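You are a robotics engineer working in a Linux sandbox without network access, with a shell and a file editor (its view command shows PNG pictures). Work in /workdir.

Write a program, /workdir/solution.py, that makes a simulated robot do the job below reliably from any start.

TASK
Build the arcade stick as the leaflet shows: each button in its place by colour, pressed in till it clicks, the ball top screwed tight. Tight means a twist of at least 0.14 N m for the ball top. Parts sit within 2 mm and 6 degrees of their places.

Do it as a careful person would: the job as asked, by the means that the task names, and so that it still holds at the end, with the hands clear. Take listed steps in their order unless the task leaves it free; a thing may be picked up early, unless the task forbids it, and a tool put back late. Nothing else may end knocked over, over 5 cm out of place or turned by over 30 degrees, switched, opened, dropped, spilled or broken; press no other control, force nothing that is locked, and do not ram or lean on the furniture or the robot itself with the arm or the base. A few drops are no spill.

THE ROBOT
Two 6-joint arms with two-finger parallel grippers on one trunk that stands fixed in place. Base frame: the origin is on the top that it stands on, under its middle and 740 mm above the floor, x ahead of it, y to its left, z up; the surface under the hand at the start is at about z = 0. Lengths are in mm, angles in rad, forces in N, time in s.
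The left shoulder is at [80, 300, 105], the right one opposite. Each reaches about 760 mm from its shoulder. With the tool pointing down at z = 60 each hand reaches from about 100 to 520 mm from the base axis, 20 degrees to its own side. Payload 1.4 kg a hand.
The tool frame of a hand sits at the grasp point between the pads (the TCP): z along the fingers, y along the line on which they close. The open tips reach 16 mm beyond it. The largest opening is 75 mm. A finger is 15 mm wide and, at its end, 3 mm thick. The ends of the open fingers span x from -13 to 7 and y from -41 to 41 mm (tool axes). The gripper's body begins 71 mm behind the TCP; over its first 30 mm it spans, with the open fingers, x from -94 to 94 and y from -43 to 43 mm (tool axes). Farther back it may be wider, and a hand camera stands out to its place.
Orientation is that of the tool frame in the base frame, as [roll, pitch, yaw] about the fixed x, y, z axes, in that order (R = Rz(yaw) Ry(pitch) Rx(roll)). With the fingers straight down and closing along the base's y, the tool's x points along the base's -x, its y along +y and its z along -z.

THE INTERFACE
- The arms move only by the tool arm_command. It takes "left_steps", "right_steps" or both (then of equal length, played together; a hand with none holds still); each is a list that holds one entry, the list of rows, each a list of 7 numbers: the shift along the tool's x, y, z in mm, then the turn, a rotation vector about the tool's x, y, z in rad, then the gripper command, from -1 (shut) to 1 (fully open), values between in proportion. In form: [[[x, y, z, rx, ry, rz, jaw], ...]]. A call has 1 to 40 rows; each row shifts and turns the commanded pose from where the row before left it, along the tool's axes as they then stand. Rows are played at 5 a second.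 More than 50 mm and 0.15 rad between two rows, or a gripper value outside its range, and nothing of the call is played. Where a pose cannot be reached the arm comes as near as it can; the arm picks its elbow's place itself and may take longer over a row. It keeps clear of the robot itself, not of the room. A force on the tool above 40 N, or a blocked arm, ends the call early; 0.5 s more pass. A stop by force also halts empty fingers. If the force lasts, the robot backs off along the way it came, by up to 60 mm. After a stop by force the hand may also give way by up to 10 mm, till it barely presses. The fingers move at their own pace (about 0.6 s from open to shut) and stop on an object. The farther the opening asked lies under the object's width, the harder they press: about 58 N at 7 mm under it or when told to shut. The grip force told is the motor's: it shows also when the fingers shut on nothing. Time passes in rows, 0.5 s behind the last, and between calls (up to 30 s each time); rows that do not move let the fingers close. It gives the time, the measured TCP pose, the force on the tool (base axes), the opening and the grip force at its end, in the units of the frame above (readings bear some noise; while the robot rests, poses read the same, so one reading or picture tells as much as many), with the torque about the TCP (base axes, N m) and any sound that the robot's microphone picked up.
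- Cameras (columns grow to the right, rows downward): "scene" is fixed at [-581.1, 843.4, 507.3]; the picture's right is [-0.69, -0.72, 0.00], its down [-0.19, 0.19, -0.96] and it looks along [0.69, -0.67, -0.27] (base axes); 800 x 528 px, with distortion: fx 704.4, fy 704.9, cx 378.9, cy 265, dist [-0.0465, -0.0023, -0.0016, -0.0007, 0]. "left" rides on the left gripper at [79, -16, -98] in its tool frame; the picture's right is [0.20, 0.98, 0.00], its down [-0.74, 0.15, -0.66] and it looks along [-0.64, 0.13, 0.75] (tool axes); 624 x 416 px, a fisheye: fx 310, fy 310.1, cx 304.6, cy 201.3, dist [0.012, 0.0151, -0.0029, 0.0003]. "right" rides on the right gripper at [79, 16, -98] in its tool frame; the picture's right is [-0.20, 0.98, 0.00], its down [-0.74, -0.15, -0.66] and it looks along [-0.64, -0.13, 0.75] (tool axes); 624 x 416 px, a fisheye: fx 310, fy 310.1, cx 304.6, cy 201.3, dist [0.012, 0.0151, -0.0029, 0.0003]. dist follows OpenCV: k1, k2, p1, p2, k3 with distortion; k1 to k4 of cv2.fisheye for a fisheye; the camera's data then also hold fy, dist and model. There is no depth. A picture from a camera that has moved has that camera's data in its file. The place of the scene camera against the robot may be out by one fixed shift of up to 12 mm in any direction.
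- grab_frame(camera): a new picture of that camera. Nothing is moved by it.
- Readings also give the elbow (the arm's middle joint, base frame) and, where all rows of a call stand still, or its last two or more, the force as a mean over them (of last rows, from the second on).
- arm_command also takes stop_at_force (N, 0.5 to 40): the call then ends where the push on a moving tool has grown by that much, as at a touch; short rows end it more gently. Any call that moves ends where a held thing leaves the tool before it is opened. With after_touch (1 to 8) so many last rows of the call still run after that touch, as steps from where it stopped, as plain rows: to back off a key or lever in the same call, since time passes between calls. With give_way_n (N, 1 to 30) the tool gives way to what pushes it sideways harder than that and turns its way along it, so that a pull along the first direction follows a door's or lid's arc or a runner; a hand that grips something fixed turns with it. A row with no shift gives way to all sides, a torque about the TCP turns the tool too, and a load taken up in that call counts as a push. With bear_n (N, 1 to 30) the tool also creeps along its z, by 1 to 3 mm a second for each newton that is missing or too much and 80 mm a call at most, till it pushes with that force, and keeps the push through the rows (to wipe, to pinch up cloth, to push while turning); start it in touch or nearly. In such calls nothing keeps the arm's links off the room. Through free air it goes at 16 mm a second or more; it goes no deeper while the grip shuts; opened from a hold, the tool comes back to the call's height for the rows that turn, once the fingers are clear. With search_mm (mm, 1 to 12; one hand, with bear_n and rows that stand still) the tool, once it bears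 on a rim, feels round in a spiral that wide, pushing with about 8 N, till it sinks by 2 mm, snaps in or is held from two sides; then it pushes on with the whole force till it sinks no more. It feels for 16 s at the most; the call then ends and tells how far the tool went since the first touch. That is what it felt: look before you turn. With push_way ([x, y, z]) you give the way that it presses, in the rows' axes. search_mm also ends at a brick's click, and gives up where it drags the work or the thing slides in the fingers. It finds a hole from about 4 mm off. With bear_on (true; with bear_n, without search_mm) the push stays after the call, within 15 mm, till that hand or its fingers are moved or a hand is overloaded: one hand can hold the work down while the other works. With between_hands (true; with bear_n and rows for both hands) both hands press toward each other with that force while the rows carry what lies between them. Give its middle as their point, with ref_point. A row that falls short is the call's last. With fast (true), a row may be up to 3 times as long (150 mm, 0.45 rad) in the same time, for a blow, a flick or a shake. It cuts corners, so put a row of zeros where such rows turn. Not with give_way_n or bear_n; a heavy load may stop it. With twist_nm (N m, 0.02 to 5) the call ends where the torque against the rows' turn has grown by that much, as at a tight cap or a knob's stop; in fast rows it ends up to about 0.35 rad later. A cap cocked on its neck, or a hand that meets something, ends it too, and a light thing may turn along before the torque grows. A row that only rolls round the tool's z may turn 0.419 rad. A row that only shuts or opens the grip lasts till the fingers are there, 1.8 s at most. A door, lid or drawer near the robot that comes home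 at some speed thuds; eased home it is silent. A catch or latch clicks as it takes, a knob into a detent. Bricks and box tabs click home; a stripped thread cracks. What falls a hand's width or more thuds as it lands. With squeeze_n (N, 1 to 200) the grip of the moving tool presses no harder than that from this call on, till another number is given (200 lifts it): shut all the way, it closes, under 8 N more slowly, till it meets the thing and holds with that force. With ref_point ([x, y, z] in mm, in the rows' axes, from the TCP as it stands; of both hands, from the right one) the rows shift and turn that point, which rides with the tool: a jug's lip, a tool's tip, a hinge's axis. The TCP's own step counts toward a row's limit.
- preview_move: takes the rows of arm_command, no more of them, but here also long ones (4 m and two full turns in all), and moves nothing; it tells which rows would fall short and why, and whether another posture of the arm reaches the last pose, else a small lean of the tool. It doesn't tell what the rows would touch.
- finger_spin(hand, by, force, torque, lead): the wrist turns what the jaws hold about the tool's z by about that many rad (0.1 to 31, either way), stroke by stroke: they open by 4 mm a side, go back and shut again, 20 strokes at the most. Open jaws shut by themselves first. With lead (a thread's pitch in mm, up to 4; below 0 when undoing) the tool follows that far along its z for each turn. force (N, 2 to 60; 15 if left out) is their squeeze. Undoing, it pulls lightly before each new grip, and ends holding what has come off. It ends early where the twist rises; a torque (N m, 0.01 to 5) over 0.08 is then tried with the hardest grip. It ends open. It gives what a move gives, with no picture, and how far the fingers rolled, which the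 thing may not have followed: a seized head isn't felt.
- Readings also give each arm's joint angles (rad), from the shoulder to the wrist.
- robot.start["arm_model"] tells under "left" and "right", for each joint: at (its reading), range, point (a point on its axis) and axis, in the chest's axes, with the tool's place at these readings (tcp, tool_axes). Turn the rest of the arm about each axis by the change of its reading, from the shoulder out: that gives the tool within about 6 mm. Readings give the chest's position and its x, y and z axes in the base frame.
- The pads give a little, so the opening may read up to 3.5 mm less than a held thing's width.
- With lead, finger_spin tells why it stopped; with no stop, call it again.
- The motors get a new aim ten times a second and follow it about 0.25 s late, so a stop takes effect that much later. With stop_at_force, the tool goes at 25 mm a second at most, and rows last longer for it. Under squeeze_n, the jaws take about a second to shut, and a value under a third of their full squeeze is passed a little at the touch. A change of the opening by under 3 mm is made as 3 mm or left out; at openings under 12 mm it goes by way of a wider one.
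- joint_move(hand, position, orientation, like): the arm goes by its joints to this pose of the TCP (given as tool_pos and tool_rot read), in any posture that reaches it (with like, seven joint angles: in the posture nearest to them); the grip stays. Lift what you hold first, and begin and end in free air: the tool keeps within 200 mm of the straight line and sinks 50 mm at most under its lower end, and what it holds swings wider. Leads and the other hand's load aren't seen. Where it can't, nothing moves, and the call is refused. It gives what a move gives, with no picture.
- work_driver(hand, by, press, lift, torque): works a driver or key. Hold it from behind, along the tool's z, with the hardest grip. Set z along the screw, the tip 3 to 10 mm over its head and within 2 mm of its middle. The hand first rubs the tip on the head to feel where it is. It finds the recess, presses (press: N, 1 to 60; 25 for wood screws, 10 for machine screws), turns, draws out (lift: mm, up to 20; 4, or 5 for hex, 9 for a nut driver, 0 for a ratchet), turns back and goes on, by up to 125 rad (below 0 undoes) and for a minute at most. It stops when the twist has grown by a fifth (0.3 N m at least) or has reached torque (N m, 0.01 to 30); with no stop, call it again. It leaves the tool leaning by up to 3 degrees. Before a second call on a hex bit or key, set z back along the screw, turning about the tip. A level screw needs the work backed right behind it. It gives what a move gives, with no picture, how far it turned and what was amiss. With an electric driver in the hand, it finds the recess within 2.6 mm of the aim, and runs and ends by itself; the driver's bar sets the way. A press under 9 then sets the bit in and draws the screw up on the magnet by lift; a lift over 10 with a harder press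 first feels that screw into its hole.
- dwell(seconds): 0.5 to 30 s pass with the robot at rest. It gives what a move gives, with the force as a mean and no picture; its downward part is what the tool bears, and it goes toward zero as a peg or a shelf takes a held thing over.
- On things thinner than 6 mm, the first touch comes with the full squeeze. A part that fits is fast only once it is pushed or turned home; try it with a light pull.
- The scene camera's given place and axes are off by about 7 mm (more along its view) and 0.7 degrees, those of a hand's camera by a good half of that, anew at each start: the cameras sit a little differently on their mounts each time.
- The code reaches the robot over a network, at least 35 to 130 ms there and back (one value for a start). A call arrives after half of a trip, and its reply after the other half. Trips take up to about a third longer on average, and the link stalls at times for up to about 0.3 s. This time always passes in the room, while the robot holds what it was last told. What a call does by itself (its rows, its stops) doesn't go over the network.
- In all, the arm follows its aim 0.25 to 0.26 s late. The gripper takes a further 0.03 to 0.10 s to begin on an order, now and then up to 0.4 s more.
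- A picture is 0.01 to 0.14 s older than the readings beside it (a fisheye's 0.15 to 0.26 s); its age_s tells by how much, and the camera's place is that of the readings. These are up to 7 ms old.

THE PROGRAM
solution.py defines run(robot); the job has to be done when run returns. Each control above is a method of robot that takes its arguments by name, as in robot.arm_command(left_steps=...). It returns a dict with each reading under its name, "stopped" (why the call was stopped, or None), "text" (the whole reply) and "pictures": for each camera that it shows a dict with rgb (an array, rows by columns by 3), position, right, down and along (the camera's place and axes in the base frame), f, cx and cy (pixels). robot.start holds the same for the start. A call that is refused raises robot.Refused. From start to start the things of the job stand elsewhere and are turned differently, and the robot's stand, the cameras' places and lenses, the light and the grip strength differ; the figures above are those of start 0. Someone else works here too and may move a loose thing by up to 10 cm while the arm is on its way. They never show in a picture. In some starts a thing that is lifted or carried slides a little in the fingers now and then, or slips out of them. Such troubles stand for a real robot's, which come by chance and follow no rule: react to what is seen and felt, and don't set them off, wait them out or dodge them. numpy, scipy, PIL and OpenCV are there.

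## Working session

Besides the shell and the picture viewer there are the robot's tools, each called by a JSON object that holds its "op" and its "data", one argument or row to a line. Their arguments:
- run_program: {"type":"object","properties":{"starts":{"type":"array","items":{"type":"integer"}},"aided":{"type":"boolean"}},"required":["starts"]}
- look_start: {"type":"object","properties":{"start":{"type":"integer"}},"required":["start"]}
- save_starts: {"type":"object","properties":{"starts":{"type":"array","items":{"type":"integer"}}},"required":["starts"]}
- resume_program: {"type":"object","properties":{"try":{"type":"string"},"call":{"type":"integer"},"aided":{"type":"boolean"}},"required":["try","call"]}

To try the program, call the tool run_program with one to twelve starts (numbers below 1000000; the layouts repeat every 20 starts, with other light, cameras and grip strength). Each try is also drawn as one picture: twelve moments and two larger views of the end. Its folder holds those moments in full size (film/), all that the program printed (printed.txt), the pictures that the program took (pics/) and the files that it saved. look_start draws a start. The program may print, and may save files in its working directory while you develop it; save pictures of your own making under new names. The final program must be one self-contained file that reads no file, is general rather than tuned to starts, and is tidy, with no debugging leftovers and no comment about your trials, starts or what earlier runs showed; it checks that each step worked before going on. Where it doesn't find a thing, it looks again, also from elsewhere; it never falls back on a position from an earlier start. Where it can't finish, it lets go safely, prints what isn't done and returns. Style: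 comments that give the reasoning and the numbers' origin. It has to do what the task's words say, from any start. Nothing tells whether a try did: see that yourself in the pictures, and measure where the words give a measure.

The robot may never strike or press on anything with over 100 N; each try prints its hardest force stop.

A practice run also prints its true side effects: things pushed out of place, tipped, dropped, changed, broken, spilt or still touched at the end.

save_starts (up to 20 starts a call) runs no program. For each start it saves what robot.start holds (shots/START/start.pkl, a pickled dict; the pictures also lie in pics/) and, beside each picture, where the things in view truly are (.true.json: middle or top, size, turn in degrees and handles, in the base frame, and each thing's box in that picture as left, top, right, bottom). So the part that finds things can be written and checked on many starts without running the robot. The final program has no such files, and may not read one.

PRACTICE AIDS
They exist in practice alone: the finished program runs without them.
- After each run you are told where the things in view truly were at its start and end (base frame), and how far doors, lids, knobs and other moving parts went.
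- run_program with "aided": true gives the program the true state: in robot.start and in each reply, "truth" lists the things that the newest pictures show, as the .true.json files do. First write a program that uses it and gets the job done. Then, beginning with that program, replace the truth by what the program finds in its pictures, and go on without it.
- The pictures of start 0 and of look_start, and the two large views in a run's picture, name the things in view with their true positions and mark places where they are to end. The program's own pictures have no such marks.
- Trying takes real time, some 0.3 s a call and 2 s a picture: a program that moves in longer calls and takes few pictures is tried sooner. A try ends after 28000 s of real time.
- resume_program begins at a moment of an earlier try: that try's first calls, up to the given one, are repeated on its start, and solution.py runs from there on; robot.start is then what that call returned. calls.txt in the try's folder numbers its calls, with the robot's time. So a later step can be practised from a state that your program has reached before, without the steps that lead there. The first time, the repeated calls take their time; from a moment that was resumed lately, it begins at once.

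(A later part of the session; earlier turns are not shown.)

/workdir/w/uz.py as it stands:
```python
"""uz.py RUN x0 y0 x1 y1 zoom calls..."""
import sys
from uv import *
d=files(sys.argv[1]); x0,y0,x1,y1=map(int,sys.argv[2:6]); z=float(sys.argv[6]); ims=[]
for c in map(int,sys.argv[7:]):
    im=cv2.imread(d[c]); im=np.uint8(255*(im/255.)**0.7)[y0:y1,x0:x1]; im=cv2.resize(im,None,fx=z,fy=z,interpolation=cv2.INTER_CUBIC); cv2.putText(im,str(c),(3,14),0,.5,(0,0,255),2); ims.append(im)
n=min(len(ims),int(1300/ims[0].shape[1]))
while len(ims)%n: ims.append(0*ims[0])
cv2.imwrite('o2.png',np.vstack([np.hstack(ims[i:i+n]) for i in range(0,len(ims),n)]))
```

View /workdir/w/o2.png

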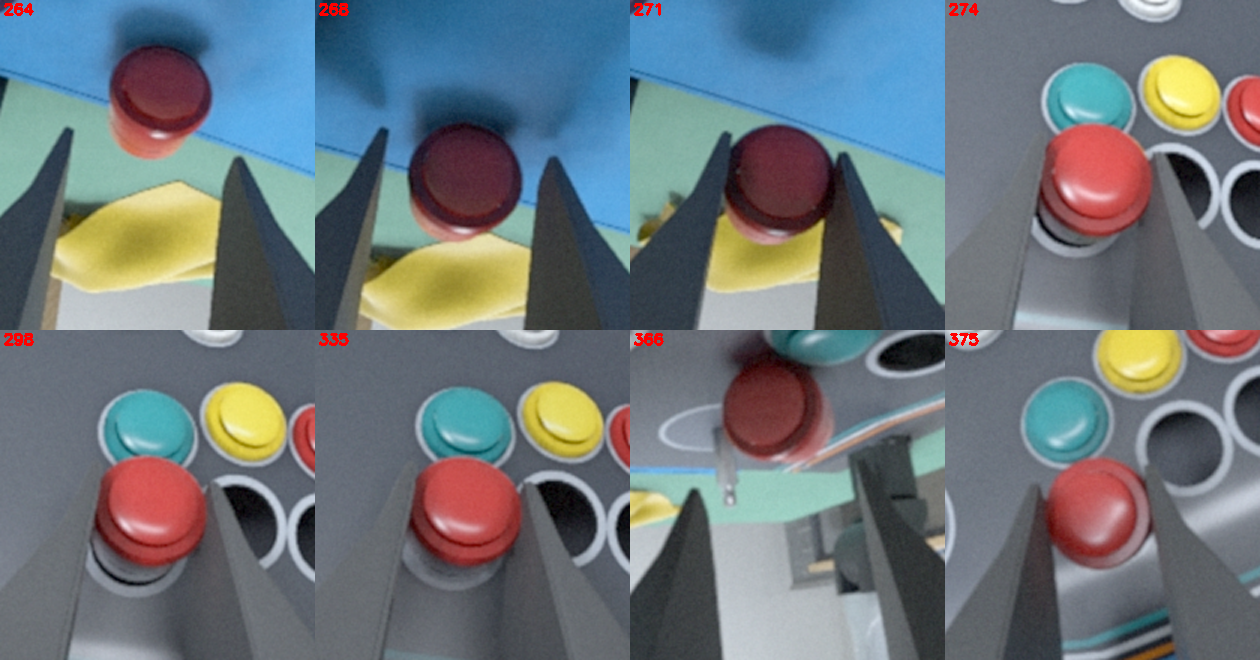

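```bash
cd /workdir/w; python3 uz.py 049_start356077 230 30 390 240 2.0 376 379 383 385 387 553 565 567; cat uv.py
```

```text
import glob,json,numpy as np,cv2,types
from lib import *
np.set_printoptions(precision=2,suppress=True,linewidth=200)
def files(run):
    calls=[l.split() for l in open(f'/workdir/runs/{run}/calls.txt') if 'grab_frame' in l]
    fs=sorted([f for f in glob.glob(f'/workdir/runs/{run}/pics/*.png') if 'scene' not in f],key=lambda f:int(f.split('/')[-1].split('_')[0]))
    return dict(zip([int(c[0]) for c in calls],fs[len(fs)-len(calls):]))
def pic(f):
    j=json.load(open(f[:-3]+'json')); j['rgb']=cv2.imread(f)[:,:,::-1]
    return j,frame(Rotation.from_matrix(np.array([j['right'],j['down'],j['along']]).T).as_matrix(),j['position'])
def mount(run,h):
    s=1 if h=='left' else -1
    M=frame(Rotation.from_matrix(np.array([[s*0.20,0.98,0],[-0.74,s*0.15,-0.66],[-0.64,s*0.13,0.75]]).T).as_matrix(),[79,-16*s,-98])
    a=types.SimpleNamespace(given_mount=M,mount=M,mount_match=0); Arm.find_mount(a,View(pic(f'/workdir/runs/{run}/pics/000_{h}.png')[0],75.)); return M,a.mount
```

View /workdir/w/o2.png

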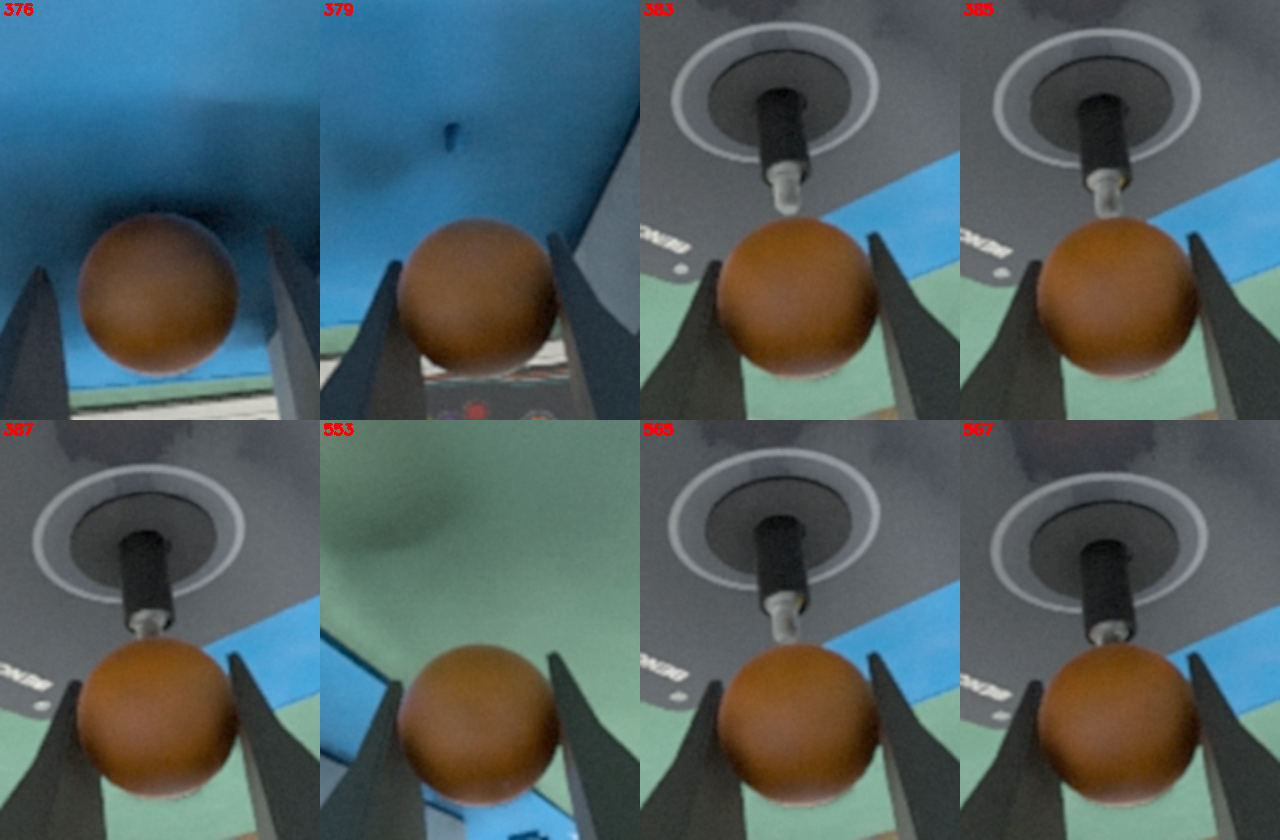

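```bash
cd /workdir; ls runs | grep -E '^04' | tr '\n' ' '; ls src; grep -n "SHAFT_HEIGHT\|^BALL\b\|^BALL " src/*.py; cat src/2*.py | head -220
```

```text
040_start400 040_start403 040_start406 040_start409 040_start412 041_start526834 042_start526834 043_start401 043_start405 043_start410 043_start415 044_start403 044_start405 044_start412 044_start415 045_start406 045_start412 046_start406 046_start410 047_start158862 047_start224183 047_start309704 047_start35720 047_start377025 047_start461546 047_start540867 047_start662388 047_start739909 047_start804230 047_start91341 047_start958751 048_start309704 049_start143954 049_start219375 049_start288416 049_start356077 049_start432198 049_start508739 049_start52012 049_start617260 049_start688541 049_start771302 049_start87633 049_start930483 10_geometry.py
20_view.py
30_arm.py
40_case.py
50_shapes.py
60_bench.py
70_hand.py
80_job.py
src/50_shapes.py:78:BALL = Shape([17.45 * np.r_[np.sin(a), 1 - np.cos(a)] for a in np.linspace(0, np.pi, 19)], [], grip=0, overlap=13)
src/60_bench.py:8:SHAFT_HEIGHT = 35.0                                                    # over the panel
src/60_bench.py:137:            shaft = silhouette(view, apply(self.case.pose, SHAFT + [foot, 8 * circle(12) + SHAFT_HEIGHT * UP]))
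src/60_bench.py:299:                 (*apply(self.case.pose, SHAFT)[:2], 10, PANEL_HEIGHT + SHAFT_HEIGHT),
src/70_hand.py:360:        return self.foot()[2] < SHAFT_HEIGHT - 2.5
src/80_job.py:9:         + [Step(kind, SHAFT + SHAFT_HEIGHT * UP, None) for kind in (SHAFT_SLEEVE, DUST_WASHER, BALL_TOP)])
# --------------------------------------------------------------------------------------------------
# Pictures, and the fit of known edges to them
# --------------------------------------------------------------------------------------------------
GAMMA = 2.2


class View:
    """A hand camera's fisheye picture. `pose` is the camera's pose in the base frame."""

    def __init__(self, picture, opening, cast=1.0):
        self.light = cv2.GaussianBlur((np.asarray(picture["rgb"], np.float32) / 255) ** GAMMA, (0, 0), 0.7)
        self.focal = np.array([picture["f"], picture.get("fy", picture["f"])], float)
        self.centre = np.array([picture["cx"], picture["cy"]], float)
        self.bending = np.r_[np.asarray(picture["dist"], float)[3::-1], 1.0]
        self.size = np.array(self.light.shape[1::-1])
        self.opening = opening
        self.pose = self.tool = np.eye(4)
        self.balance(cast)

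    def balance(self, cast):
        """Work out the colours, with the camera's colour cast taken out of them."""
        self.rgb = 255 * self.light ** (1 / GAMMA) / np.float32(cast)
        hue, saturation, value = cv2.split(cv2.cvtColor(self.rgb, cv2.COLOR_RGB2HSV))
        # Saturation is damped in the dark, where it is mostly grain. Brightness is told against that of
        # the picture's coloured parts, the table and the mat, so that the exposure drops out.
        saturation *= value / np.maximum(value, 80)
        self.tones = hue, saturation, value / np.median(np.r_[self.rgb[..., 1][saturation > 0.25], 100])
        return self

    def place(self, tool, mount):
        self.tool, self.pose = tool, tool @ mount
        return self

    def lens(self, points):
        """Pixels of points given in the camera's axes."""
        off = np.maximum(np.hypot(points[..., 0], points[..., 1]), 1e-9)
        angle = np.arctan2(off, points[..., 2])
        bent = angle * np.polyval(self.bending, np.minimum(angle, 1.5) ** 2)
        return points[..., :2] * (bent / off)[..., None] * self.focal + self.centre

    def project(self, points):
        return self.lens(apply(inv(self.pose), points))

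    def rays(self, pixels):
        flat = (np.asarray(pixels, float) - self.centre) / self.focal
        angle = bent = norm(flat, axis=-1, keepdims=True)
        for _ in range(5):
            angle = bent / np.polyval(self.bending, angle ** 2)
        return np.concatenate([unit(flat) * np.sin(angle), np.cos(angle)], -1) @ self.pose[:3, :3].T

    def on_level(self, pixels, height):
        """Where the pixels' rays meet a level plane; very far away for rays that do not fall."""
        rays = self.rays(pixels)
        return self.pose[:3, 3] + rays * (height - self.pose[2, 3]) / np.minimum(rays[..., 2:], -1e-3)

    def inside(self, pixels, border=3):
        return np.all((pixels >= border) & (pixels < self.size - 1 - border), -1)


def sample(image, pixels):
    pixels = np.asarray(pixels, np.float32)
    return cv2.remap(image, pixels[..., 0], pixels[..., 1], cv2.INTER_CUBIC, borderMode=cv2.BORDER_REPLICATE)


def brighter(before, after):
    return after.max(-1) - before.max(-1)


def whiter(before, after):
    return after.min(-1) - before.min(-1)


def differing(before, after):
    return norm(after - before, axis=-1)


def find_edges(view, pixels, normals, reach, contrast):
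    """How far along each normal the best edge lies (px), and its contrast; nearer edges are preferred."""
    offsets, rows = np.arange(-reach - 2.5, reach + 2.51, 0.5), np.arange(len(pixels))
    light = np.maximum(sample(view.light, pixels[:, None] + offsets[None, :, None] * normals[:, None]), 0)
    colours, steps, offsets = 255 * light ** (1 / GAMMA), light[:, 4:] - light[:, :-4], offsets[2:-2]
    strength = contrast(colours[:, :-4], colours[:, 4:])
    rough = 3 + np.argmax((strength * (1 - 0.5 * (offsets / reach) ** 2))[:, 3:-3], 1)
    # The lens blurs light, not grey levels, in which bright things look half a pixel too large.
    rise = np.sum(steps * steps[rows, rough][:, None], -1)
    best = rough - 2 + np.argmax(rise[rows[:, None], rough[:, None] + np.arange(-2, 3)], 1)
    low, peak, high = (rise[rows, best + k] for k in (-1, 0, 1))
    vertex = np.clip(0.5 * (low - high) / np.minimum(low - 2 * peak + high, -1e-12), -1, 1)
    return offsets[best] + 0.5 * vertex, strength[rows, rough]


class Fit:
    """Fits the pose of a rigid thing, in the camera's axes, to the edges of one picture.

    edges(pose) gives, in the thing's own axes, the points of its visible edges, their tangents and
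    the side that they face, and the contrast function that is high across them. `spread` tells how far
    (mm and rad, along the guess's axes) the pose may lie from the guess; `reaches` are the search
    lengths (px) of the rounds.
    """
    LEAST_CONTRAST = 10  # grey levels over two pixels, about three times the cameras' grain
    EDGE_ERROR = 0.8     # px; more than one edge's scatter, since neighbouring edges err together

    def __init__(self, view, edges, guess, spread, reaches, start=None):
        self.pose = guess if start is None else start
        self.found, self.share = 0, 0.0
        prior = np.diag(np.asarray(spread, float) ** -2)
        self.knowledge = np.zeros((6, 6))
        for reach in reaches:
            points, tangents, facing, contrast = edges(self.pose)
            if len(points) < 8:
                self.found, self.share = 0, 0.0
                return
            pixels = view.lens(apply(self.pose, points))
            normals = unit(view.lens(apply(self.pose, points + 0.05 * tangents)) - pixels)[:, ::-1] * [-1, 1]
            outward = view.lens(apply(self.pose, points + 0.05 * facing)) - pixels
            normals *= np.sign(np.sum(normals * outward, 1))[:, None]
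            offsets, strength = find_edges(view, pixels, normals, reach, contrast)
            seen = pixels + offsets[:, None] * normals
            usable = (strength > self.LEAST_CONTRAST) & view.inside(pixels)

            def misses(pose):
                return np.sum((view.lens(apply(pose, points)) - seen) * normals, 1)

            for _ in range(3):
                miss = misses(self.pose)
                slope = np.stack([misses(self.pose @ twist(d)) - miss for d in 1e-4 * np.eye(6)], 1) / 1e-4
                weight = usable / (1 + (miss / (0.3 * reach)) ** 2) ** 2 / self.EDGE_ERROR ** 2
                self.knowledge = slope.T @ (slope * weight[:, None])
                pull = slope.T @ (weight * miss) + prior @ step_between(guess, self.pose)
                self.pose = self.pose @ twist(-np.linalg.solve(self.knowledge + prior, pull))
            self.found = int(np.sum(usable & (np.abs(misses(self.pose)) < 1)))
            self.share = self.found / max(np.sum(view.inside(pixels)), 1)
```

```bash
cd /workdir; cat src/3*.py src/4*.py | head -420
```

```text
# --------------------------------------------------------------------------------------------------
# The arm
# --------------------------------------------------------------------------------------------------
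# Link sizes, reduced from robot.start["arm_model"]: a turning base, three pitch joints in one plane,
# a sideways wrist joint, and the roll, whose axis passes 44 mm in front of the TCP.
SHOULDER_OUT, UPPER_ARM, FOREARM, FOREARM_CRANK, WRIST_DROP = 20.0, 264.0, 252.2, 0.2402, 74.0
WRIST_TO_TCP = np.array([44.0, 0.0, 166.3])
FULL_OPENING = 75.0

# Corners of one finger in tool axes (y from its pad), triangulated from the hand cameras: the outer
# side from root to tip, the two ends of the tip, and the root of the sloping front edge.
FINGER = np.array([[5.5, 27.1, -58.6], [5.4, 7.6, -11.7], [5.1, 2.7, 16.3], [5.1, -0.5, 14.5],
                   [-10.1, -0.3, 11.6], [-67.0, 3.4, -52.6]])


class Trouble(Exception):
    """A step did not work; the text says what was seen or felt."""


class Wedged(Trouble):
    """A button hangs askew in its hole."""


class Misfit(Trouble):
    """A part did not go into its place."""


class Missing(Trouble):
    """No part of the kind that is needed can be found and taken."""


class Arm:
    """One arm. Its motors' angles are read; its links lie off them by offsets and sag that are fitted here."""

    def __init__(self, robot, name):
        self.robot, self.name, self.reply = robot, name, robot.start
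        self.side = 1 if name == "left" else -1
        model = robot.start["arm_model"][name]
        self.base = np.array(model["point"][0]) * [1, 1, 0] + [0, 0, robot.start["chest position"][2]]
        limits = np.array(model["range"], float)[[0, 1, 3, 4, 5, 6]]
        limits[0] = np.sort(-self.side * limits[0])
        limits[2, 0] = FOREARM_CRANK + 0.35  # the elbow keeps off its stretched posture
        limits[4] -= np.pi / 2
        self.limits = limits
        picture = robot.start["pictures"][name]
        axes = Rotation.from_matrix(np.transpose([picture[k] for k in ("right", "down", "along")])).as_matrix()
        self.given_mount = inv(self.read_tool()) @ frame(axes, picture["position"])
        self.mount, self.mount_match = self.given_mount, 0.0  # the camera in tool axes, and how well that fits
        self.errors = np.zeros(18)  # joint offsets, sag per N m, and the shift and tilt of the arm's foot
        self.cast = np.ones(3)      # how much too strong the camera shows red, green and blue
        self.aim = self.read()      # where the motors are taken to be
        self.lead = np.zeros(6)     # how far their command runs ahead of that, to make up for friction
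        self.jaw = FULL_OPENING
        self.snaps = 0              # how many have been heard during this arm's moves

    # ---- kinematics

    def chain(self, q):
        """The tool's pose, and each joint's axis and a point on it."""
        out, across = level(q[0]), level(q[0] + np.pi / 2)
        points = [self.base, self.base + SHOULDER_OUT * out]
        for length, lean in ((UPPER_ARM, q[1]), (FOREARM, q[1] + q[2] - FOREARM_CRANK), (WRIST_DROP, sum(q[1:4]))):
            points.append(points[-1] + length * (np.sin(lean) * out + np.cos(lean) * UP))
        wrist = rot(q[0] * UP) @ rot((sum(q[1:4]) - np.pi) * Y) @ rot(q[4] * X)
        tool = wrist @ rot(q[5] * UP) @ DOWNWARD
        axes = [UP, across, across, across, wrist[:, 0], wrist[:, 2]]
        return frame(tool, points[-1] + tool @ WRIST_TO_TCP), np.array(axes), np.array(points + points[-1:])

    def solve(self, tools):
        """The joint angles for tool poses, elbow up; the elbow is stretched for those too far away."""
        axes = tools[..., :3, :3]
        x, y, z = np.moveaxis(tools[..., :3, 3] - axes @ WRIST_TO_TCP - self.base, -1, 0)
        turn = np.arctan2(y, x)
        m = np.stack([level(turn), level(turn + np.pi / 2), 0 * level(turn) + UP], -2) @ axes @ DOWNWARD
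        pitch = np.arctan2(m[..., 0, 2], m[..., 2, 2])
        out, up = np.hypot(x, y) - SHOULDER_OUT + WRIST_DROP * np.sin(pitch), z + WRIST_DROP * np.cos(pitch)
        cosine = (out ** 2 + up ** 2 - UPPER_ARM ** 2 - FOREARM ** 2) / (2 * UPPER_ARM * FOREARM)
        bend = np.arccos(np.clip(cosine, -1, 1))
        shoulder = np.arctan2(out, up) - np.arctan2(FOREARM * np.sin(bend), UPPER_ARM + FOREARM * np.cos(bend))
        elbow = bend + FOREARM_CRANK
        return np.stack([turn, shoulder, elbow, np.pi + pitch - shoulder - elbow,
                         -np.arcsin(np.clip(m[..., 1, 2], -1, 1)), np.arctan2(m[..., 1, 0], m[..., 1, 1])], -1)

    def weight_torques(self, q):
        """N m that the arm's own weight puts on the joints. Rough masses do: the sag is fitted."""
        tool, axes, points = self.chain(q)
        centres = np.array([(points[1] + points[2]) / 2, (points[2] + points[3]) / 2, points[4],
                            apply(tool, [-44, 0, -130]), apply(tool, [-35, 0, -80])])
        weights = np.array([14.5, 9.5, 4.5, 4.0, 7.0]) * (np.arange(5) >= np.arange(6)[:, None] - 1)
        levers = weights @ centres - weights.sum(1)[:, None] * points
        return (axes[:, 1] * levers[:, 0] - axes[:, 0] * levers[:, 1]) / 1000

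    def stand(self, errors):
        """The move that takes the whole arm from where it should stand to where it does."""
        return frame(place=self.base) @ twist(errors[12:]) @ frame(place=-self.base)

    def true_tool(self, motors, errors=None):
        errors = self.errors if errors is None else errors
        links = motors + errors[:6] + errors[6:12] * self.weight_torques(motors)
        return self.stand(errors) @ self.chain(links)[0]

    def motors_for(self, tool):
        links = self.solve(inv(self.stand(self.errors)) @ tool)
        motors = links - self.errors[:6]
        return motors - self.errors[6:12] * self.weight_torques(motors)

    def slack(self, motors):
        """How far the nearest joint is from its limit."""
        return np.minimum(motors - self.limits[:, 0], self.limits[:, 1] - motors).min(-1)

    def room(self, tools):
        """The slack at many tool poses at once, the sag left out."""
        return self.slack(self.solve(inv(self.stand(self.errors)) @ tools) - self.errors[:6])

    # ---- readings

    def reading(self, key):
        return np.array(self.reply[f"{self.name}_{key}"], float)

    def read_tool(self):
        return frame(Rotation.from_euler("xyz", self.reading("tool_rot")).as_matrix(), self.reading("tool_pos"))

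    def read(self):
        return self.solve(self.read_tool())

    @property
    def tool(self):
        return self.true_tool(self.aim)

    @property
    def opening(self):
        return float(self.reading("gripper_width"))

    @property
    def push(self):
        """The upward force on the tool, give or take 2 N of the joints' friction."""
        return self.reading("wrist_force")[2]

    def look(self):
        picture = self.robot.grab_frame(camera=self.name)["pictures"][self.name]
        return View(picture, self.opening, self.cast).place(self.true_tool(self.read()), self.mount)

    def find_mount(self, view):
        """The camera sits some mm off its given place; the outline of the open fingers tells where."""
        points, tangents, facing = [], [], []
        for sign in (1, -1):
            corners = (FINGER + view.opening / 2 * Y) * [1, sign, 1]
            sides = [sign * Y, sign * Y, UP, -sign * Y, -sign * Y]
            for a, b, count, side in zip(corners, corners[1:], (12, 10, 2, 4, 14), sides):
                for share in np.linspace(0.12, 0.88, count) if count > 2 else (0.4, 0.6):
                    points.append(a + share * (b - a))
                    tangents.append(unit(b - a))
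                    facing.append(side)
        edges = np.array(points), np.array(tangents), np.array(facing), brighter
        guess = inv(self.given_mount)
        for shift in 7 * DIRECTIONS[::15]:  # from a single start, the fit may catch on lines behind the fingers
            fit = Fit(view, lambda _: edges, guess, [8] * 3 + [0.01] * 3, (14, 10, 6, 4, 2, 2), shifted(guess, shift))
            if fit.share > self.mount_match:
                self.mount, self.mount_match = inv(fit.pose), fit.share

    # ---- motion

    def send(self, path, **options):
        """Play one row for each set of motor angles; returns why that ended early, or None."""
        commands = [self.aim + self.lead, *np.clip(np.array(path) + self.lead, *self.limits.T)]
        poses = [self.chain(q)[0] for q in commands]
        jaw = 2 * self.jaw / FULL_OPENING - 1
        rows = [[*map(float, step_between(a, b)), jaw] for a, b in zip(poses, poses[1:])]
        self.reply = self.robot.arm_command(**{f"{self.name}_steps": [rows]}, **options)
        self.snaps += "snap" in self.reply["text"] or "click" in self.reply["text"]
        reason = self.reply["stopped"] or ("out of reach" if "out of reach" in self.reply["text"] else None)
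        self.aim, self.lead = (self.read(), np.zeros(6)) if reason else (commands[-1] - self.lead, self.lead)
        return reason

    def play(self, path, **options):
        """Follow a path of any length. An arm that is stopped on it backs off along the way it came."""
        trail = np.array([self.aim, *path])
        for first in range(0, len(path), 40):
            reason = self.send(path[first:first + 40], **options)
            if reason:
                if "left the tool" in reason:  # the jaws would go on to shut on whatever is near
                    self.jaw = 50
                    self.send([self.aim])
                reached = np.argmin(norm(trail[:first + 41] - self.aim, axis=1))
                self.send(self.spaced(trail[max(reached - 2, 0):max(reached, 1)][::-1]))
                raise Trouble(f"the {self.name} arm stopped: {reason}")

    def spaced(self, postures, pace=36.0):
        """Rows through the postures, straight in joint space, with at most `pace` mm of travel in each."""
        path, last = [], self.aim
        for q in postures:
            if self.slack(q) < -0.05:
                raise Trouble(f"a pose is out of the {self.name} arm's reach")
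            poses = [self.chain(last + share * (q - last))[0] for share in np.linspace(0, 1, 5)]
            steps = np.array([step_between(a, b) for a, b in zip(poses, poses[1:])])
            # A turn counts as its arc at 330 mm, the ratio of a row's limits (50 mm, 0.15 rad).
            length = 4 * max(norm(steps[:, :3], axis=1).max(), 330 * norm(steps[:, 3:], axis=1).max())
            count = int(length / pace) + 1
            path += [last + (q - last) * (k + 1) / count for k in range(count)]
            last = q
        return path

    def slide(self, tool, pace=10.0, sway=0.0):
        """Go straight to a tool pose at `pace` mm a row, swaying on the way by up to `sway` mm.

        The sway runs mostly along the pads, the way in which the hand's camera judges places worst.
        """
        start = self.tool
        step = step_between(start, tool)
        count = int(max(norm(step[:3]), 330 * norm(step[3:])) / pace) + 1
        shortfall = self.aim - self.motors_for(start)
        oval = sway * np.c_[np.cross(start[:3, 1], UP), 0.35 * start[:3, 1], UP]
        path = [self.motors_for(shifted(start @ twist(share * step), np.sin(np.pi * share) * oval @ level(0.75 * k)))
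                + shortfall for k, share in enumerate(np.linspace(0, 1, count + 1)[1:])]
        if min(map(self.slack, path)) < -0.03:
            raise Trouble(f"a line leaves the {self.name} arm's reach")
        self.play(path + path[-1:])  # a row more, since pictures are a fifth of a second old

    def settle(self, tool, route=()):
        """Come down on a pose with every joint turning the way it turns in a further descent.

        Friction and play leave each joint up to 0.01 rad behind its command. Ending every approach
        alike makes that lag repeat, so what one picture shows can be corrected by the next approach.
        """
        goal = self.motors_for(tool)
        back = goal - self.motors_for(shifted(tool, -8 * UP))
        back[[0, 4, 5]] = 0.014, -0.024, 0.024
        back[1:4] = np.sign(back[1:4]) * np.maximum(np.abs(back[1:4]), [0.012, 0.016, 0.022])
        away = np.clip(goal + back, *self.limits.T)
        self.play(self.spaced([*route, away]) + [goal + (away - goal) * share for share in (1, 0.6, 0.3, 0.12, 0, 0)])
        self.take_reading()

    def take_reading(self):
        """Take the motors to be where they read; what they lag behind their command counts as its lead."""
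        self.aim, self.lead = self.read(), self.aim + self.lead - self.read()
        if np.abs(self.lead).max() > 0.035:  # more than friction explains: the robot has set the command anew
            self.lead = np.zeros(6)

    def set_jaw(self, opening, squeeze=200):
        self.jaw = float(np.clip(opening, 0, FULL_OPENING))
        self.play([self.aim], squeeze_n=squeeze)
# --------------------------------------------------------------------------------------------------
# The case. Its printed panel is the target by which the arms are calibrated and steered.
# --------------------------------------------------------------------------------------------------
# Case axes: origin in the middle of the panel's face, x away from the player, y to the player's left.
# All sizes were measured on rectified pictures of the kit.
PANEL_HEIGHT = 56.0
PANEL_HALF = np.array([95.0, 145.0])
HOLES = np.array([[66, 22, 0], [66, -16, 0],                                     # small ones
                  [4, 4, 0], [17, -33, 0], [17, -70, 0], [10, -107, 0],          # far row from the left
                  [-37, 4, 0], [-24, -33, 0], [-24, -70, 0], [-31, -107, 0]], float)  # near row
HOLE_RADII = np.array([12.0] * 2 + [15.0] * 8)
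RING_WIDTH = 3.2  # the white ring printed round each hole
SHAFT = np.array([-4.0, 88.0, 0.0])
SHAFT_RING = (25.0, 27.3)
WHITE_STRIPE = np.array([[-75.3, 140, 0], [-75.3, 61.5, 0], [-84.7, 26.7, 0], [-84.7, -125, 0]], float)
STRIPE_WIDTH = 3.2
PRINT_COLOUR = np.array([0.975, 0.995, 1.03])  # the print's white is a little bluish
PLAN_CELL = 2.5  # mm a pixel in plan views, which cover all that the arms reach
PLAN = np.arange(0, 720, PLAN_CELL)[:, None, None] * X + np.arange(-680, 680, PLAN_CELL)[:, None] * Y


def panel_print():
    """Points, tangents and bright sides of the white print's edges, and the hole that each one rims."""
    points, facing, rim_of = [], [], []
    rings = [(hole, r, r + RING_WIDTH, 28) for hole, r in zip(HOLES, HOLE_RADII)] + [(SHAFT, *SHAFT_RING, 48)]
    for k, (centre, inner, outer, count) in enumerate(rings):
        points += [centre + inner * circle(count), centre + outer * circle(count)]
        facing += [circle(count), -circle(count)]
        rim_of += [k] * count + [-1] * count
    for a, b in zip(WHITE_STRIPE, WHITE_STRIPE[1:]):
        middle = np.linspace(a, b, int(norm(b - a) / 5))[1:-1]
        for side in np.cross(unit(b - a), UP) * [[1], [-1]]:
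            points.append(middle - side * STRIPE_WIDTH / 2)
            facing.append(np.tile(side, (len(middle), 1)))
            rim_of += [-1] * len(middle)
    return np.vstack(points), np.vstack(facing), np.array(rim_of)


def panel_outline():
    """Points along the panel's four sides, short of the rounded corners, and their outward directions."""
    points, facing = [], []
    for out in np.round(circle(4)):
        along = np.cross(UP, out)
        half = np.abs(along[:2]) @ PANEL_HALF - 12
        for offset in np.arange(-half, half, 6.0):
            points.append(out * np.r_[PANEL_HALF, 0] + offset * along)
            facing.append(out)
    return np.array(points), np.array(facing)


def ring_patterns():
    """The rings as thin bright ridges in a plan view, at every five degrees of the case's turn."""
    span = np.arange(-140, 140.1, PLAN_CELL)
    patch = np.stack(np.meshgrid(span, span, indexing="ij"), -1)
    for turn in np.radians(np.arange(-180, 180, 5)):
        pattern = np.zeros(patch.shape[:2], np.float32)
        for centre, radius in zip([*HOLES, SHAFT], [*(HOLE_RADII + RING_WIDTH / 2), np.mean(SHAFT_RING)]):
            off = (norm(patch - (rot(turn * UP) @ centre)[:2], axis=-1) - radius) / 3.5
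            pattern += (1 - off ** 2) * np.exp(-off ** 2 / 2)
        yield turn, pattern


PRINT, OUTLINE, RING_PATTERNS = panel_print(), panel_outline(), list(ring_patterns())


def finger_mask(view, grow=3, sides=(1, -1)):
    """The pixels that the hand's own fingers and body cover."""
    mask = np.zeros(view.rgb.shape[:2], np.uint8)
    for sign in sides:
        corners = apply(view.tool, (np.vstack([FINGER, [5.5, 3.4, -58.6]]) + view.opening / 2 * Y) * [1, sign, 1])
        for face in ([0, 1, 2, 3, 6], [3, 4, 5, 6]):
            ring = np.vstack([np.linspace(corners[a], corners[b], 6) for a, b in zip(face, np.roll(face, -1))])
            cv2.fillPoly(mask, [np.round(view.project(ring)).astype(np.int32)], 1)
        roots = view.project(corners[[0, 5, 6]])
        feet = np.vstack([roots + [-25, 110], roots + [25, 110]])
        cv2.fillConvexPoly(mask, cv2.convexHull(np.vstack([roots, feet]).astype(np.int32)), 1)
    mask[int(view.project(apply(view.tool, [-67, 0, -53]))[1]):] = 1
    return cv2.dilate(mask, np.ones((2 * grow + 1,) * 2, np.uint8))


def silhouette(view, points):
    """The pixels that a convex body with these points on it covers."""
    hull = cv2.convexHull(np.round(view.project(np.reshape(points, (-1, 3)))).astype(np.int32))
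    return cv2.fillConvexPoly(np.zeros(view.rgb.shape[:2], np.uint8), hull, 1)


def covered(mask, pixels):
    cells = np.clip(np.round(pixels).astype(int), 0, np.array(mask.shape[::-1]) - 1)
    return mask[cells[..., 1], cells[..., 0]] > 0


class Case:
    """The case: where it stands, and how its panel is found in a picture."""

    def __init__(self):
        self.pose = None
        self.filled = set()  # holes that have a button in them

    def silhouette(self, view, margin=0.0, depth=0.0):
        """The pixels that the panel covers, grown by a margin and with this much of the walls under it."""
        top = OUTLINE[0] + margin * OUTLINE[1]
        return silhouette(view, apply(self.pose, [top, top - depth * UP]))

    def fit(self, view, pose, spread, reaches, hidden=None):
        """Fit the panel, taken to lie at `pose`; the result's `tool` is where the tool then truly is."""
        mask = finger_mask(view) if hidden is None else hidden
        # The arm errs mostly by a turn about its fingertips, so the fit turns about them too.
        pivot = apply(inv(pose), view.tool[:3, 3])

        def edges(placed):
            eye = inv(placed)[:3, 3] + pivot
            points, facing, rim_of = PRINT
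            keep = ~np.isin(rim_of, list(self.filled))
            for k in self.filled:  # a seated button stands 7 mm proud and hides what lies behind it
                for height in (3, 7):
                    passing = points + (eye - points) * height / eye[2]
                    keep &= norm((passing - HOLES[k])[:, :2], axis=1) > HOLE_RADII[k] + 4.5 - height * 0.8
            # Only a side that faces away from the camera shows the panel's own edge against the table.
            far = np.sum((OUTLINE[0] - eye) * OUTLINE[1], 1) > 20
            printed = np.arange(keep.sum() + far.sum()) < keep.sum()
            points = np.vstack([points[keep], OUTLINE[0][far]]) - pivot
            facing = np.vstack([facing[keep], OUTLINE[1][far]])
            pixels = view.lens(apply(placed, points))
            wide = norm(view.lens(apply(placed, points + facing)) - pixels, axis=1) > 0.55
            use = view.inside(pixels) & ~covered(mask, pixels) & (wide | ~printed)
            return (points[use], np.cross(facing[use], UP), facing[use],
                    lambda a, b: np.where(printed[use, None], whiter(a, b), brighter(a, b)))

        fit = Fit(view, edges, inv(view.pose) @ pose @ frame(place=pivot), spread, reaches)
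        fit.case = view.pose @ fit.pose @ frame(place=-pivot)
        fit.tool = pose @ inv(fit.case) @ view.tool
        return fit

    def follow(self, view, pose, tilt, hidden=None):
        """Fit the panel where it is expected, give or take some mm and this tilt; returns a good fit, or None."""
        fit = self.fit(view, pose, [6, 6, 6, tilt, tilt, 0.03], (12, 10, 8, 6, 4, 3, 2, 2), hidden)
        return fit if fit.found > 80 and fit.share > 0.55 else None

    def search(self, view):
        """Look for the pattern of rings anywhere and at any turn; returns a good fit, or None."""
        grid = PLAN[:, 80:-80] + PANEL_HEIGHT * UP
        pivot = frame(place=view.tool[:3, 3])
        for lean in (0, 0.05, -0.05, 0.1, -0.1):  # an uncalibrated camera's nod stretches the plan view
            nod = pivot @ frame(rot(lean * view.pose[:3, 0])) @ inv(pivot)
            pixels = view.project(apply(nod, grid))
            plan = sample(np.log(view.rgb.min(2) + 15), pixels)
            plan = ((plan - cv2.GaussianBlur(plan, (0, 0), 3)) * view.inside(pixels)).astype(np.float32)
            guesses = []
            for turn, pattern in RING_PATTERNS:
                _, score, _, (j, i) = cv2.minMaxLoc(cv2.matchTemplate(plan, pattern, cv2.TM_CCORR))
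                guesses.append((score, turn, *grid[i + len(pattern) // 2, j + len(pattern) // 2, :2]))
            fits = [self.fit(view, nod @ frame(rot(turn * UP), [x, y, PANEL_HEIGHT]), [15] * 3 + [0.08] * 3,
                             (10, 10, 8, 6, 4, 3, 2, 2)) for _, turn, x, y in sorted(guesses)[-3:]]
            best = max(fits, key=lambda fit: fit.found)
            if best.found > 150 and best.share > 0.7:
                return best
        return None


def colour_cast(view, case):
    """The camera's colour cast, from the white print of the case at this pose."""
    pixels = view.project(apply(case, PRINT[0] + 1.3 * PRINT[1]))
    pixels = pixels[view.inside(pixels) & ~covered(finger_mask(view), pixels)]
    white = np.median(sample(view.rgb, pixels[None])[0], 0)
    return white / white.mean() / PRINT_COLOUR


def calibrate(arms, case, sightings):
    """Fit the arms' errors and the case's place to the tool poses seen against the panel.

    Each sighting holds an arm, its motor angles, the tool's pose in case axes and that pose's covariance.
    """
    # What the errors may be: the task tells of 2 to 6 degrees, which lie mostly in the light wrist joints.
    spread = np.r_[0.012, 0.015, 0.025, 0.05, 0.05, 0.05, 1e-6, 0.001, 0.003, 0.005, 0.015, 0.005,
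                   8, 5, 3, 0.008, 0.015, 1e-6]
    prior = np.r_[np.tile(1 / spread, len(arms)), 0, 0, 0]
    heading = np.arctan2(case.pose[1, 0], case.pose[0, 0])
    values = np.r_[np.concatenate([arm.errors for arm in arms]), case.pose[:2, 3], heading]
```

```bash
cd /workdir; sed -n 1,200p src/50_shapes.py
```

```text
# --------------------------------------------------------------------------------------------------
# The parts. All are turned shapes: a pose's z is the part's axis, its origin the part's middle.
# --------------------------------------------------------------------------------------------------
class Shape:
    """A solid turned from a profile of (radius, height) pairs, listed from the foot up.

    Each of `mouths` is the rim of a bore or groove: its radius, its height and the way (1 is up) it faces.
    The fingers take it `grip` mm above its middle, and their tips reach `overlap` mm beyond that.
    `window` is the radius of a bore so short that one can see through it.
    """

    def __init__(self, profile, mouths, grip, overlap, window=None):
        profile = np.array(profile, float)
        self.mouths, self.grip, self.overlap, self.window = mouths, grip, overlap, window
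        self.height, self.radius = profile[-1, 1], profile[:, 0].max()
        self.radii, self.levels = profile[:, 0], profile[:, 1] - self.height / 2
        self.foot = -self.height / 2 * UP
        slopes = unit(np.diff(profile, axis=0))
        self.normals = np.vstack([[0, -1], slopes[:, ::-1] * [1, -1], [0, 1]])  # of the faces: outward, up

    def holds(self, points, margin=0.0):
        """Which points, in the part's axes, lie inside it (grown by the margin)."""
        radii, levels = norm(points[..., :2], axis=-1), points[..., 2]
        outer = np.interp(levels, self.levels, self.radii)
        solid = (np.abs(levels) < self.height / 2 + margin) & (radii < outer + margin)
        return solid & (radii > self.window - margin) if self.window else solid

    def rings(self, count):
        return self.radii[:, None, None] * circle(count) + self.levels[:, None, None] * UP

    def contour(self, eye, outer=False):
        """Points, tangents and outward sides of the edges seen from an eye in the part's axes."""
        out = circle(int(3.5 * self.radius) + 12)
        rings = self.rings(len(out))
        normals = self.normals[:, :1, None] * out + self.normals[:, 1:, None] * UP
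        rim = (np.sum(normals[:-1] * (eye - rings), -1) > 0) != (np.sum(normals[1:] * (eye - rings), -1) > 0)
        points, facing = [rings[rim]], [(normals[:-1] + normals[1:])[rim]]
        tangents = [np.broadcast_to(np.cross(UP, out), rings.shape)[rim]]
        for k, (outward, upward) in enumerate(self.normals[1:-1]):  # where the sight grazes a face
            grazing = (self.radii[k] - upward * (eye[2] - self.levels[k]) / max(outward, 1e-6)) / norm(eye[:2])
            for turn in np.arccos(grazing) * np.array([1, -1]) if abs(grazing) < 1 else ():
                side = level(np.arctan2(eye[1], eye[0]) + turn)
                a, b = self.radii[k:k + 2, None] * side + self.levels[k:k + 2, None] * UP
                line = np.linspace(a, b, 2 * int(norm(b - a) / 1.6 + 0.5) + 1)[1::2]
                points.append(line)
                tangents.append(np.tile(unit(b - a), (len(line), 1)))
                facing.append(np.tile(outward * side + upward * UP, (len(line), 1)))
        for radius, height, way in self.mouths:
            if self.window or (eye[2] - height + self.height / 2) * way > 0.15 * norm(eye):
                points.append(radius * out + (height - self.height / 2) * UP)
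                tangents.append(np.cross(UP, out))
                facing.append(-out)
        points, tangents, facing = np.vstack(points), np.vstack(tangents), np.vstack(facing)
        sight = points[:, None] + np.arange(-35 if outer else 1, 36, 1.5)[:, None] * unit(eye - points)[:, None]
        seen = ~self.holds(sight, -0.15).any(1)
        return points[seen], tangents[seen], facing[seen]

    def foot_depth(self, axis):
        """How far the lowest point lies below the middle, with the axis pointing this way."""
        return np.max(self.radii * norm(axis[:2]) - self.levels * axis[2])


def button_shape(size):
    """A snap-in button for a hole of this radius: lead-in, body, flange and cap, as seen in close-ups."""
    return Shape([(size - 1.85, 0), (size - 0.3, 3.8), (size - 0.3, 24.3), (size + 1.4, 24.31), (size + 1.4, 26.6),
                  (size + 0.3, 27.8), (size - 2.9, 27.81), (size - 2.9, 30.3), (size - 4.1, 31.5), (3, 32.3)],
                 [(size - 2.25, 27.85, 1)], grip=9.5, overlap=8)


def tube_shape(outer, inner, length, **hold):
    return Shape([(outer, 0), (outer, length)], [(inner, length, 1), (inner, 0, -1)], **hold)


# Sizes from the parts' outlines in close-ups and from the jaws' opening on them.
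BIG_BUTTON, SMALL_BUTTON = BUTTONS = button_shape(15.0), button_shape(12.0)
SLEEVE = tube_shape(6.25, 5.8, 25.3, grip=5, overlap=8)
WASHER = tube_shape(18.9, 7.0, 1.6, grip=0, overlap=8, window=7.0)
BALL = Shape([17.45 * np.r_[np.sin(a), 1 - np.cos(a)] for a in np.linspace(0, np.pi, 19)], [], grip=0, overlap=13)

# A part at rest stands, lies or is upside down, give or take a lean on the mat's edge.
STANDING, LYING, UPSIDE_DOWN = RISES > 0.87, np.abs(RISES) < 0.25, RISES < -0.87
RESTS = {BIG_BUTTON: STANDING | LYING | UPSIDE_DOWN, SMALL_BUTTON: STANDING | LYING | UPSIDE_DOWN,
         SLEEVE: (RISES == 1) | LYING & (RISES > 0), WASHER: STANDING, BALL: RISES == 1}


# The bounds of a colour's hue (degrees), saturation and brightness.
Tone = namedtuple("Tone", "hue saturation brightness", defaults=[(0.3, 9)])
ANY_HUE, GREENS, BLUES = (0, 360), (100, 195), (190, 245)
GREY = (0, 0.15)  # a camera's colour cast stays under this saturation, and the palest green of the table over it


def tinted(view, tones):
    """The pixels that have one of these colours."""
    hue, saturation, brightness = view.tones
    return np.any([((hue - tone.hue[0]) % 360 <= tone.hue[1] - tone.hue[0])
                   & (tone.saturation[0] <= saturation) & (saturation <= tone.saturation[1])
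                   & (tone.brightness[0] <= brightness) & (brightness <= tone.brightness[1])
                   for tone in tones], 0).astype(np.uint8)


class Kind:
    """A kind of part: its shape and its colours."""

    def __init__(self, name, shape, *tones):
        self.name, self.shape, self.tones = name, shape, tones
        self.coloured, self.black = tones[0].saturation != GREY, tones[0].brightness[0] == 0
        self.squeeze = 20 if shape in (SLEEVE, WASHER) else 200  # N: these two are thin
        # Its pose when it is offered to its seat. The washer is tipped, so that one side of its hole leads.
        self.offered = frame(rot(-0.5 * Y * (shape is WASHER))) @ frame(place=-shape.foot)

    def contrast(self, inside, outside):
        """High across an edge that has this kind's colour inside and the grey panel or its print outside."""
        if self.coloured:
            way = np.cos(np.radians(np.mean(self.tones[0].hue) - np.array([0, 120, 240])))
        else:
            way = np.full(3, -1 if self.black else 1)
        return differing(inside, outside) * ((inside - outside) @ way > 0)

    def mask(self, view):
        return tinted(view, self.tones)

    def wide_mask(self, view):
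        """Takes in the glossy faces that mirror a lamp and those in deep shade, which lose half their colour."""
        return tinted(view, [Tone(hue, (saturation[0] / 2, saturation[1]), (0.1, 9) if self.coloured else brightness)
                             for hue, saturation, brightness in self.tones])


# The hues are those of the parts in white-balanced pictures, widened to about half way to their neighbours'.
TEAL = Kind("teal button", BIG_BUTTON, Tone((168, 197), (0.45, 1)))
YELLOW = Kind("yellow button", BIG_BUTTON, Tone((38, 68), (0.45, 1)))
RED = Kind("red button", BIG_BUTTON, Tone((-20, 12), (0.45, 1)))
PURPLE = Kind("purple button", BIG_BUTTON, Tone((240, 300), (0.3, 1)))
BALL_TOP = Kind("ball top", BALL, Tone((13, 37), (0.5, 1)))
# The colourless parts mirror the blue of the mat where they stand on it.
WHITE = Kind("white button", SMALL_BUTTON, Tone(ANY_HUE, GREY, (0.7, 9)), Tone(BLUES, (0, 0.3), (0.7, 9)))
SHAFT_SLEEVE = Kind("shaft sleeve", SLEEVE, Tone(ANY_HUE, GREY, (0, 0.7)), Tone(BLUES, (0, 0.5), (0, 0.7)))
DUST_WASHER = Kind("dust washer", WASHER, Tone(ANY_HUE, GREY, (0, 1)), Tone(BLUES, (0, 0.3), (0, 1)))
KINDS = [TEAL, YELLOW, RED, PURPLE, BALL_TOP, DUST_WASHER, WHITE, SHAFT_SLEEVE]


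def filling(view, points, colour, hidden):
    """How well a colour fills the silhouette of these points without spilling over it; 1 at best."""
    inside = silhouette(view, points)
    around = cv2.dilate(inside, np.ones((11, 11))) > cv2.dilate(inside, np.ones((5, 5)))
    fill, spill = (cv2.mean(colour, np.uint8(zone > hidden))[0] for zone in (inside, around))
    return fill - spill


class Sighting:
    """The pose of a part at rest on `floor` that best explains the edges round a rough place in one picture.

    With no floor given, the part is taken to be about as far off as that place.
    Each of `axes` is tried at every shift up to `play` cells across the view, and the best few are refined.
    `colour` and `hidden` mark the pixels that have the part's colour and those where something is in front of it.
    `match` tells how much of its outline and of its colour is there: about 1.6 for the real thing.
    """

    def __init__(self, view, shape, colour, hidden, place, floor, axes, play):
        self.view, self.shape, self.hidden = view, shape, hidden
        eye, middle = view.pose[:3, 3], view.project(place)
        self.scale = view.focal[0] / norm(place - eye)  # px a mm

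        def resting(pixel, height):
            return eye + norm(place - eye) * view.rays(pixel) if floor is None else view.on_level(pixel, floor + height)

        poses = [inv(view.pose) @ frame(tilt_to(axis), resting(middle, shape.foot_depth(axis))) for axis in axes]
        fits = [self.refine(pose, 0.15) for pose in self.search(poses, middle, play)]
        if axes[0][2] > 0.999:  # most parts stand square, so a lean has to explain clearly more of the edges
            fits.append(self.refine(self.search(poses[:1], middle, play)[0], 0.015))
            fits[-1].score += 0.1 * abs(fits[-1].score)
        best = max(fits, key=lambda fit: fit.score)
        pose = view.pose @ best.pose
        outline = Fit(view, lambda placed: self.edges(placed, outer=True), best.pose, [0.3] * 3 + [0.01] * 3, (2,))
        self.match = outline.share + filling(view, apply(pose, shape.rings(16)), colour, hidden)

        # Its size tells the distance to a quarter pixel of its radius if the whole outline is seen. The floor
        # tells it to about 1.5 mm, unless the part rests on something else.
        axis = pose[:3, 2]
        height = min(map(self.shape.foot_depth, (axis, UP if abs(axis[2]) > 0.7 else X)))
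        change = resting(view.project(pose[:3, 3]), height) - pose[:3, 3]
        doubt = norm(place - eye) * 0.25 / (self.scale * self.shape.radius * max(outline.share, 0.1) ** 2)
        self.pose = shifted(pose, change * doubt ** 2 / (doubt ** 2 + 1.5 ** 2 + 0.05 * change @ change))

    def edges(self, pose, outer=False):
        points, tangents, facing = self.shape.contour(inv(pose)[:3, 3], outer)
        pixels = self.view.lens(apply(pose, points))
        use = self.view.inside(pixels) & ~covered(self.hidden, pixels)
        return points[use], tangents[use], facing[use], differing

    def search(self, poses, middle, play):
        """The best few of the poses, each shifted to where its outline lies on the most edges."""
        view, half = self.view, play + 32
        cell = max(self.scale * self.shape.radius / 16, 1.0)
        span = np.arange(-half, half + 1) * cell
        grid = middle + np.stack(np.meshgrid(span, span), -1)
        patch = sample(cv2.GaussianBlur(view.rgb, (0, 0), 0.4 * cell), grid)
        down, right = np.gradient(patch, axis=(0, 1))
        slopes = np.array([norm(right * c + down * s, axis=-1) for c, s, _ in circle(24)[:12]])
        slopes = np.maximum(slopes - np.roll(slopes, 6, 0), 0)
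        gain = slopes / (slopes + 8) - 0.3
```

```bash
cd /workdir; for r in runs/*; do if [ -f $r/printed.txt ] && grep -q "stick is built" $r/printed.txt && [ -d $r/pics ]; then echo -n "$(basename $r):$(ls $r/pics | wc -l):$([ -f $r/dev.txt ] && echo dev) "; fi; done; nproc
```

```text
014_start0:402:dev 014_start10:486:dev 014_start3:362:dev 014_start4:320:dev 014_start5:410:dev 014_start7:354:dev 014_start9:328:dev 015_start11:160:dev 015_start7:180:dev 018_start101:338:dev 018_start106:310:dev 018_start108:346:dev 018_start111:310:dev 018_start112:892:dev 018_start113:290:dev 018_start115:356:dev 018_start116:304:dev 018_start117:296:dev 018_start118:316:dev 018_start119:360:dev 019_start108:198:dev 019_start111:112:dev 019_start113:158:dev 019_start115:124:dev 019_start119:118:dev 019_start120:124:dev 019_start122:118:dev 019_start123:144:dev 019_start124:130:dev 019_start125:116:dev 019_start129:144:dev 019_start130:202:dev 023_start141:536:dev 023_start144:526:dev 023_start149:682:dev 026_start170:332:dev 026_start171:276:dev 026_start172:312:dev 026_start173:280:dev 026_start175:312:dev 026_start176:322:dev 026_start177:278:dev 026_start178:326:dev 026_start179:356:dev 026_start183:286:dev 026_start186:318:dev 027_start200:298: 027_start201:330: 027_start202:370: 027_start203:290: 027_start204:290: 027_start205:306: 027_start206:324: 027_start207:290: 027_start208:290: 027_start209:296: 027_start210:300: 027_start211:288: 029_start312:288: 029_start313:314: 029_start314:284: 029_start315:298: 029_start316:280: 029_start317:286: 029_start318:292: 029_start319:310: 029_start320:290: 029_start321:290: 029_start322:280: 029_start323:296: 030_start120906:292: 030_start255507:290: 030_start391108:278: 030_start470009:288: 030_start48204:290: 030_start583310:316: 030_start699911:316: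 030_start73105:286: 030_start845610:300: 030_start901116:288: 030_start987608:320: 032_start133781:294: 032_start208462:380: 032_start297123:298: 032_start344952:294: 032_start419673:310: 032_start526834:544: 032_start61240:322: 032_start637415:318: 032_start754297:296: 032_start818738:502: 032_start876559:300: 032_start943027:312: 040_start400:472:dev 040_start409:850:dev 040_start412:794:dev 043_start401:694:dev 043_start405:912:dev 043_start410:530:dev 043_start415:654:dev 044_start403:494:dev 044_start405:496:dev 044_start412:462:dev 044_start415:400:dev 045_start406:258:dev 045_start412:228:dev 046_start406:290:dev 046_start410:378:dev 047_start158862:304: 047_start224183:316: 047_start309704:448: 047_start35720:302: 047_start377025:294: 047_start461546:328: 047_start540867:300: 047_start662388:308: 047_start739909:292: 047_start804230:290: 047_start91341:278: 047_start958751:284: 049_start143954:276: 049_start219375:326: 049_start288416:296: 049_start356077:430: 049_start432198:294: 049_start508739:322: 049_start52012:278: 049_start617260:336: 049_start688541:304: 049_start771302:310: 049_start87633:292: 049_start930483:300: 2
```

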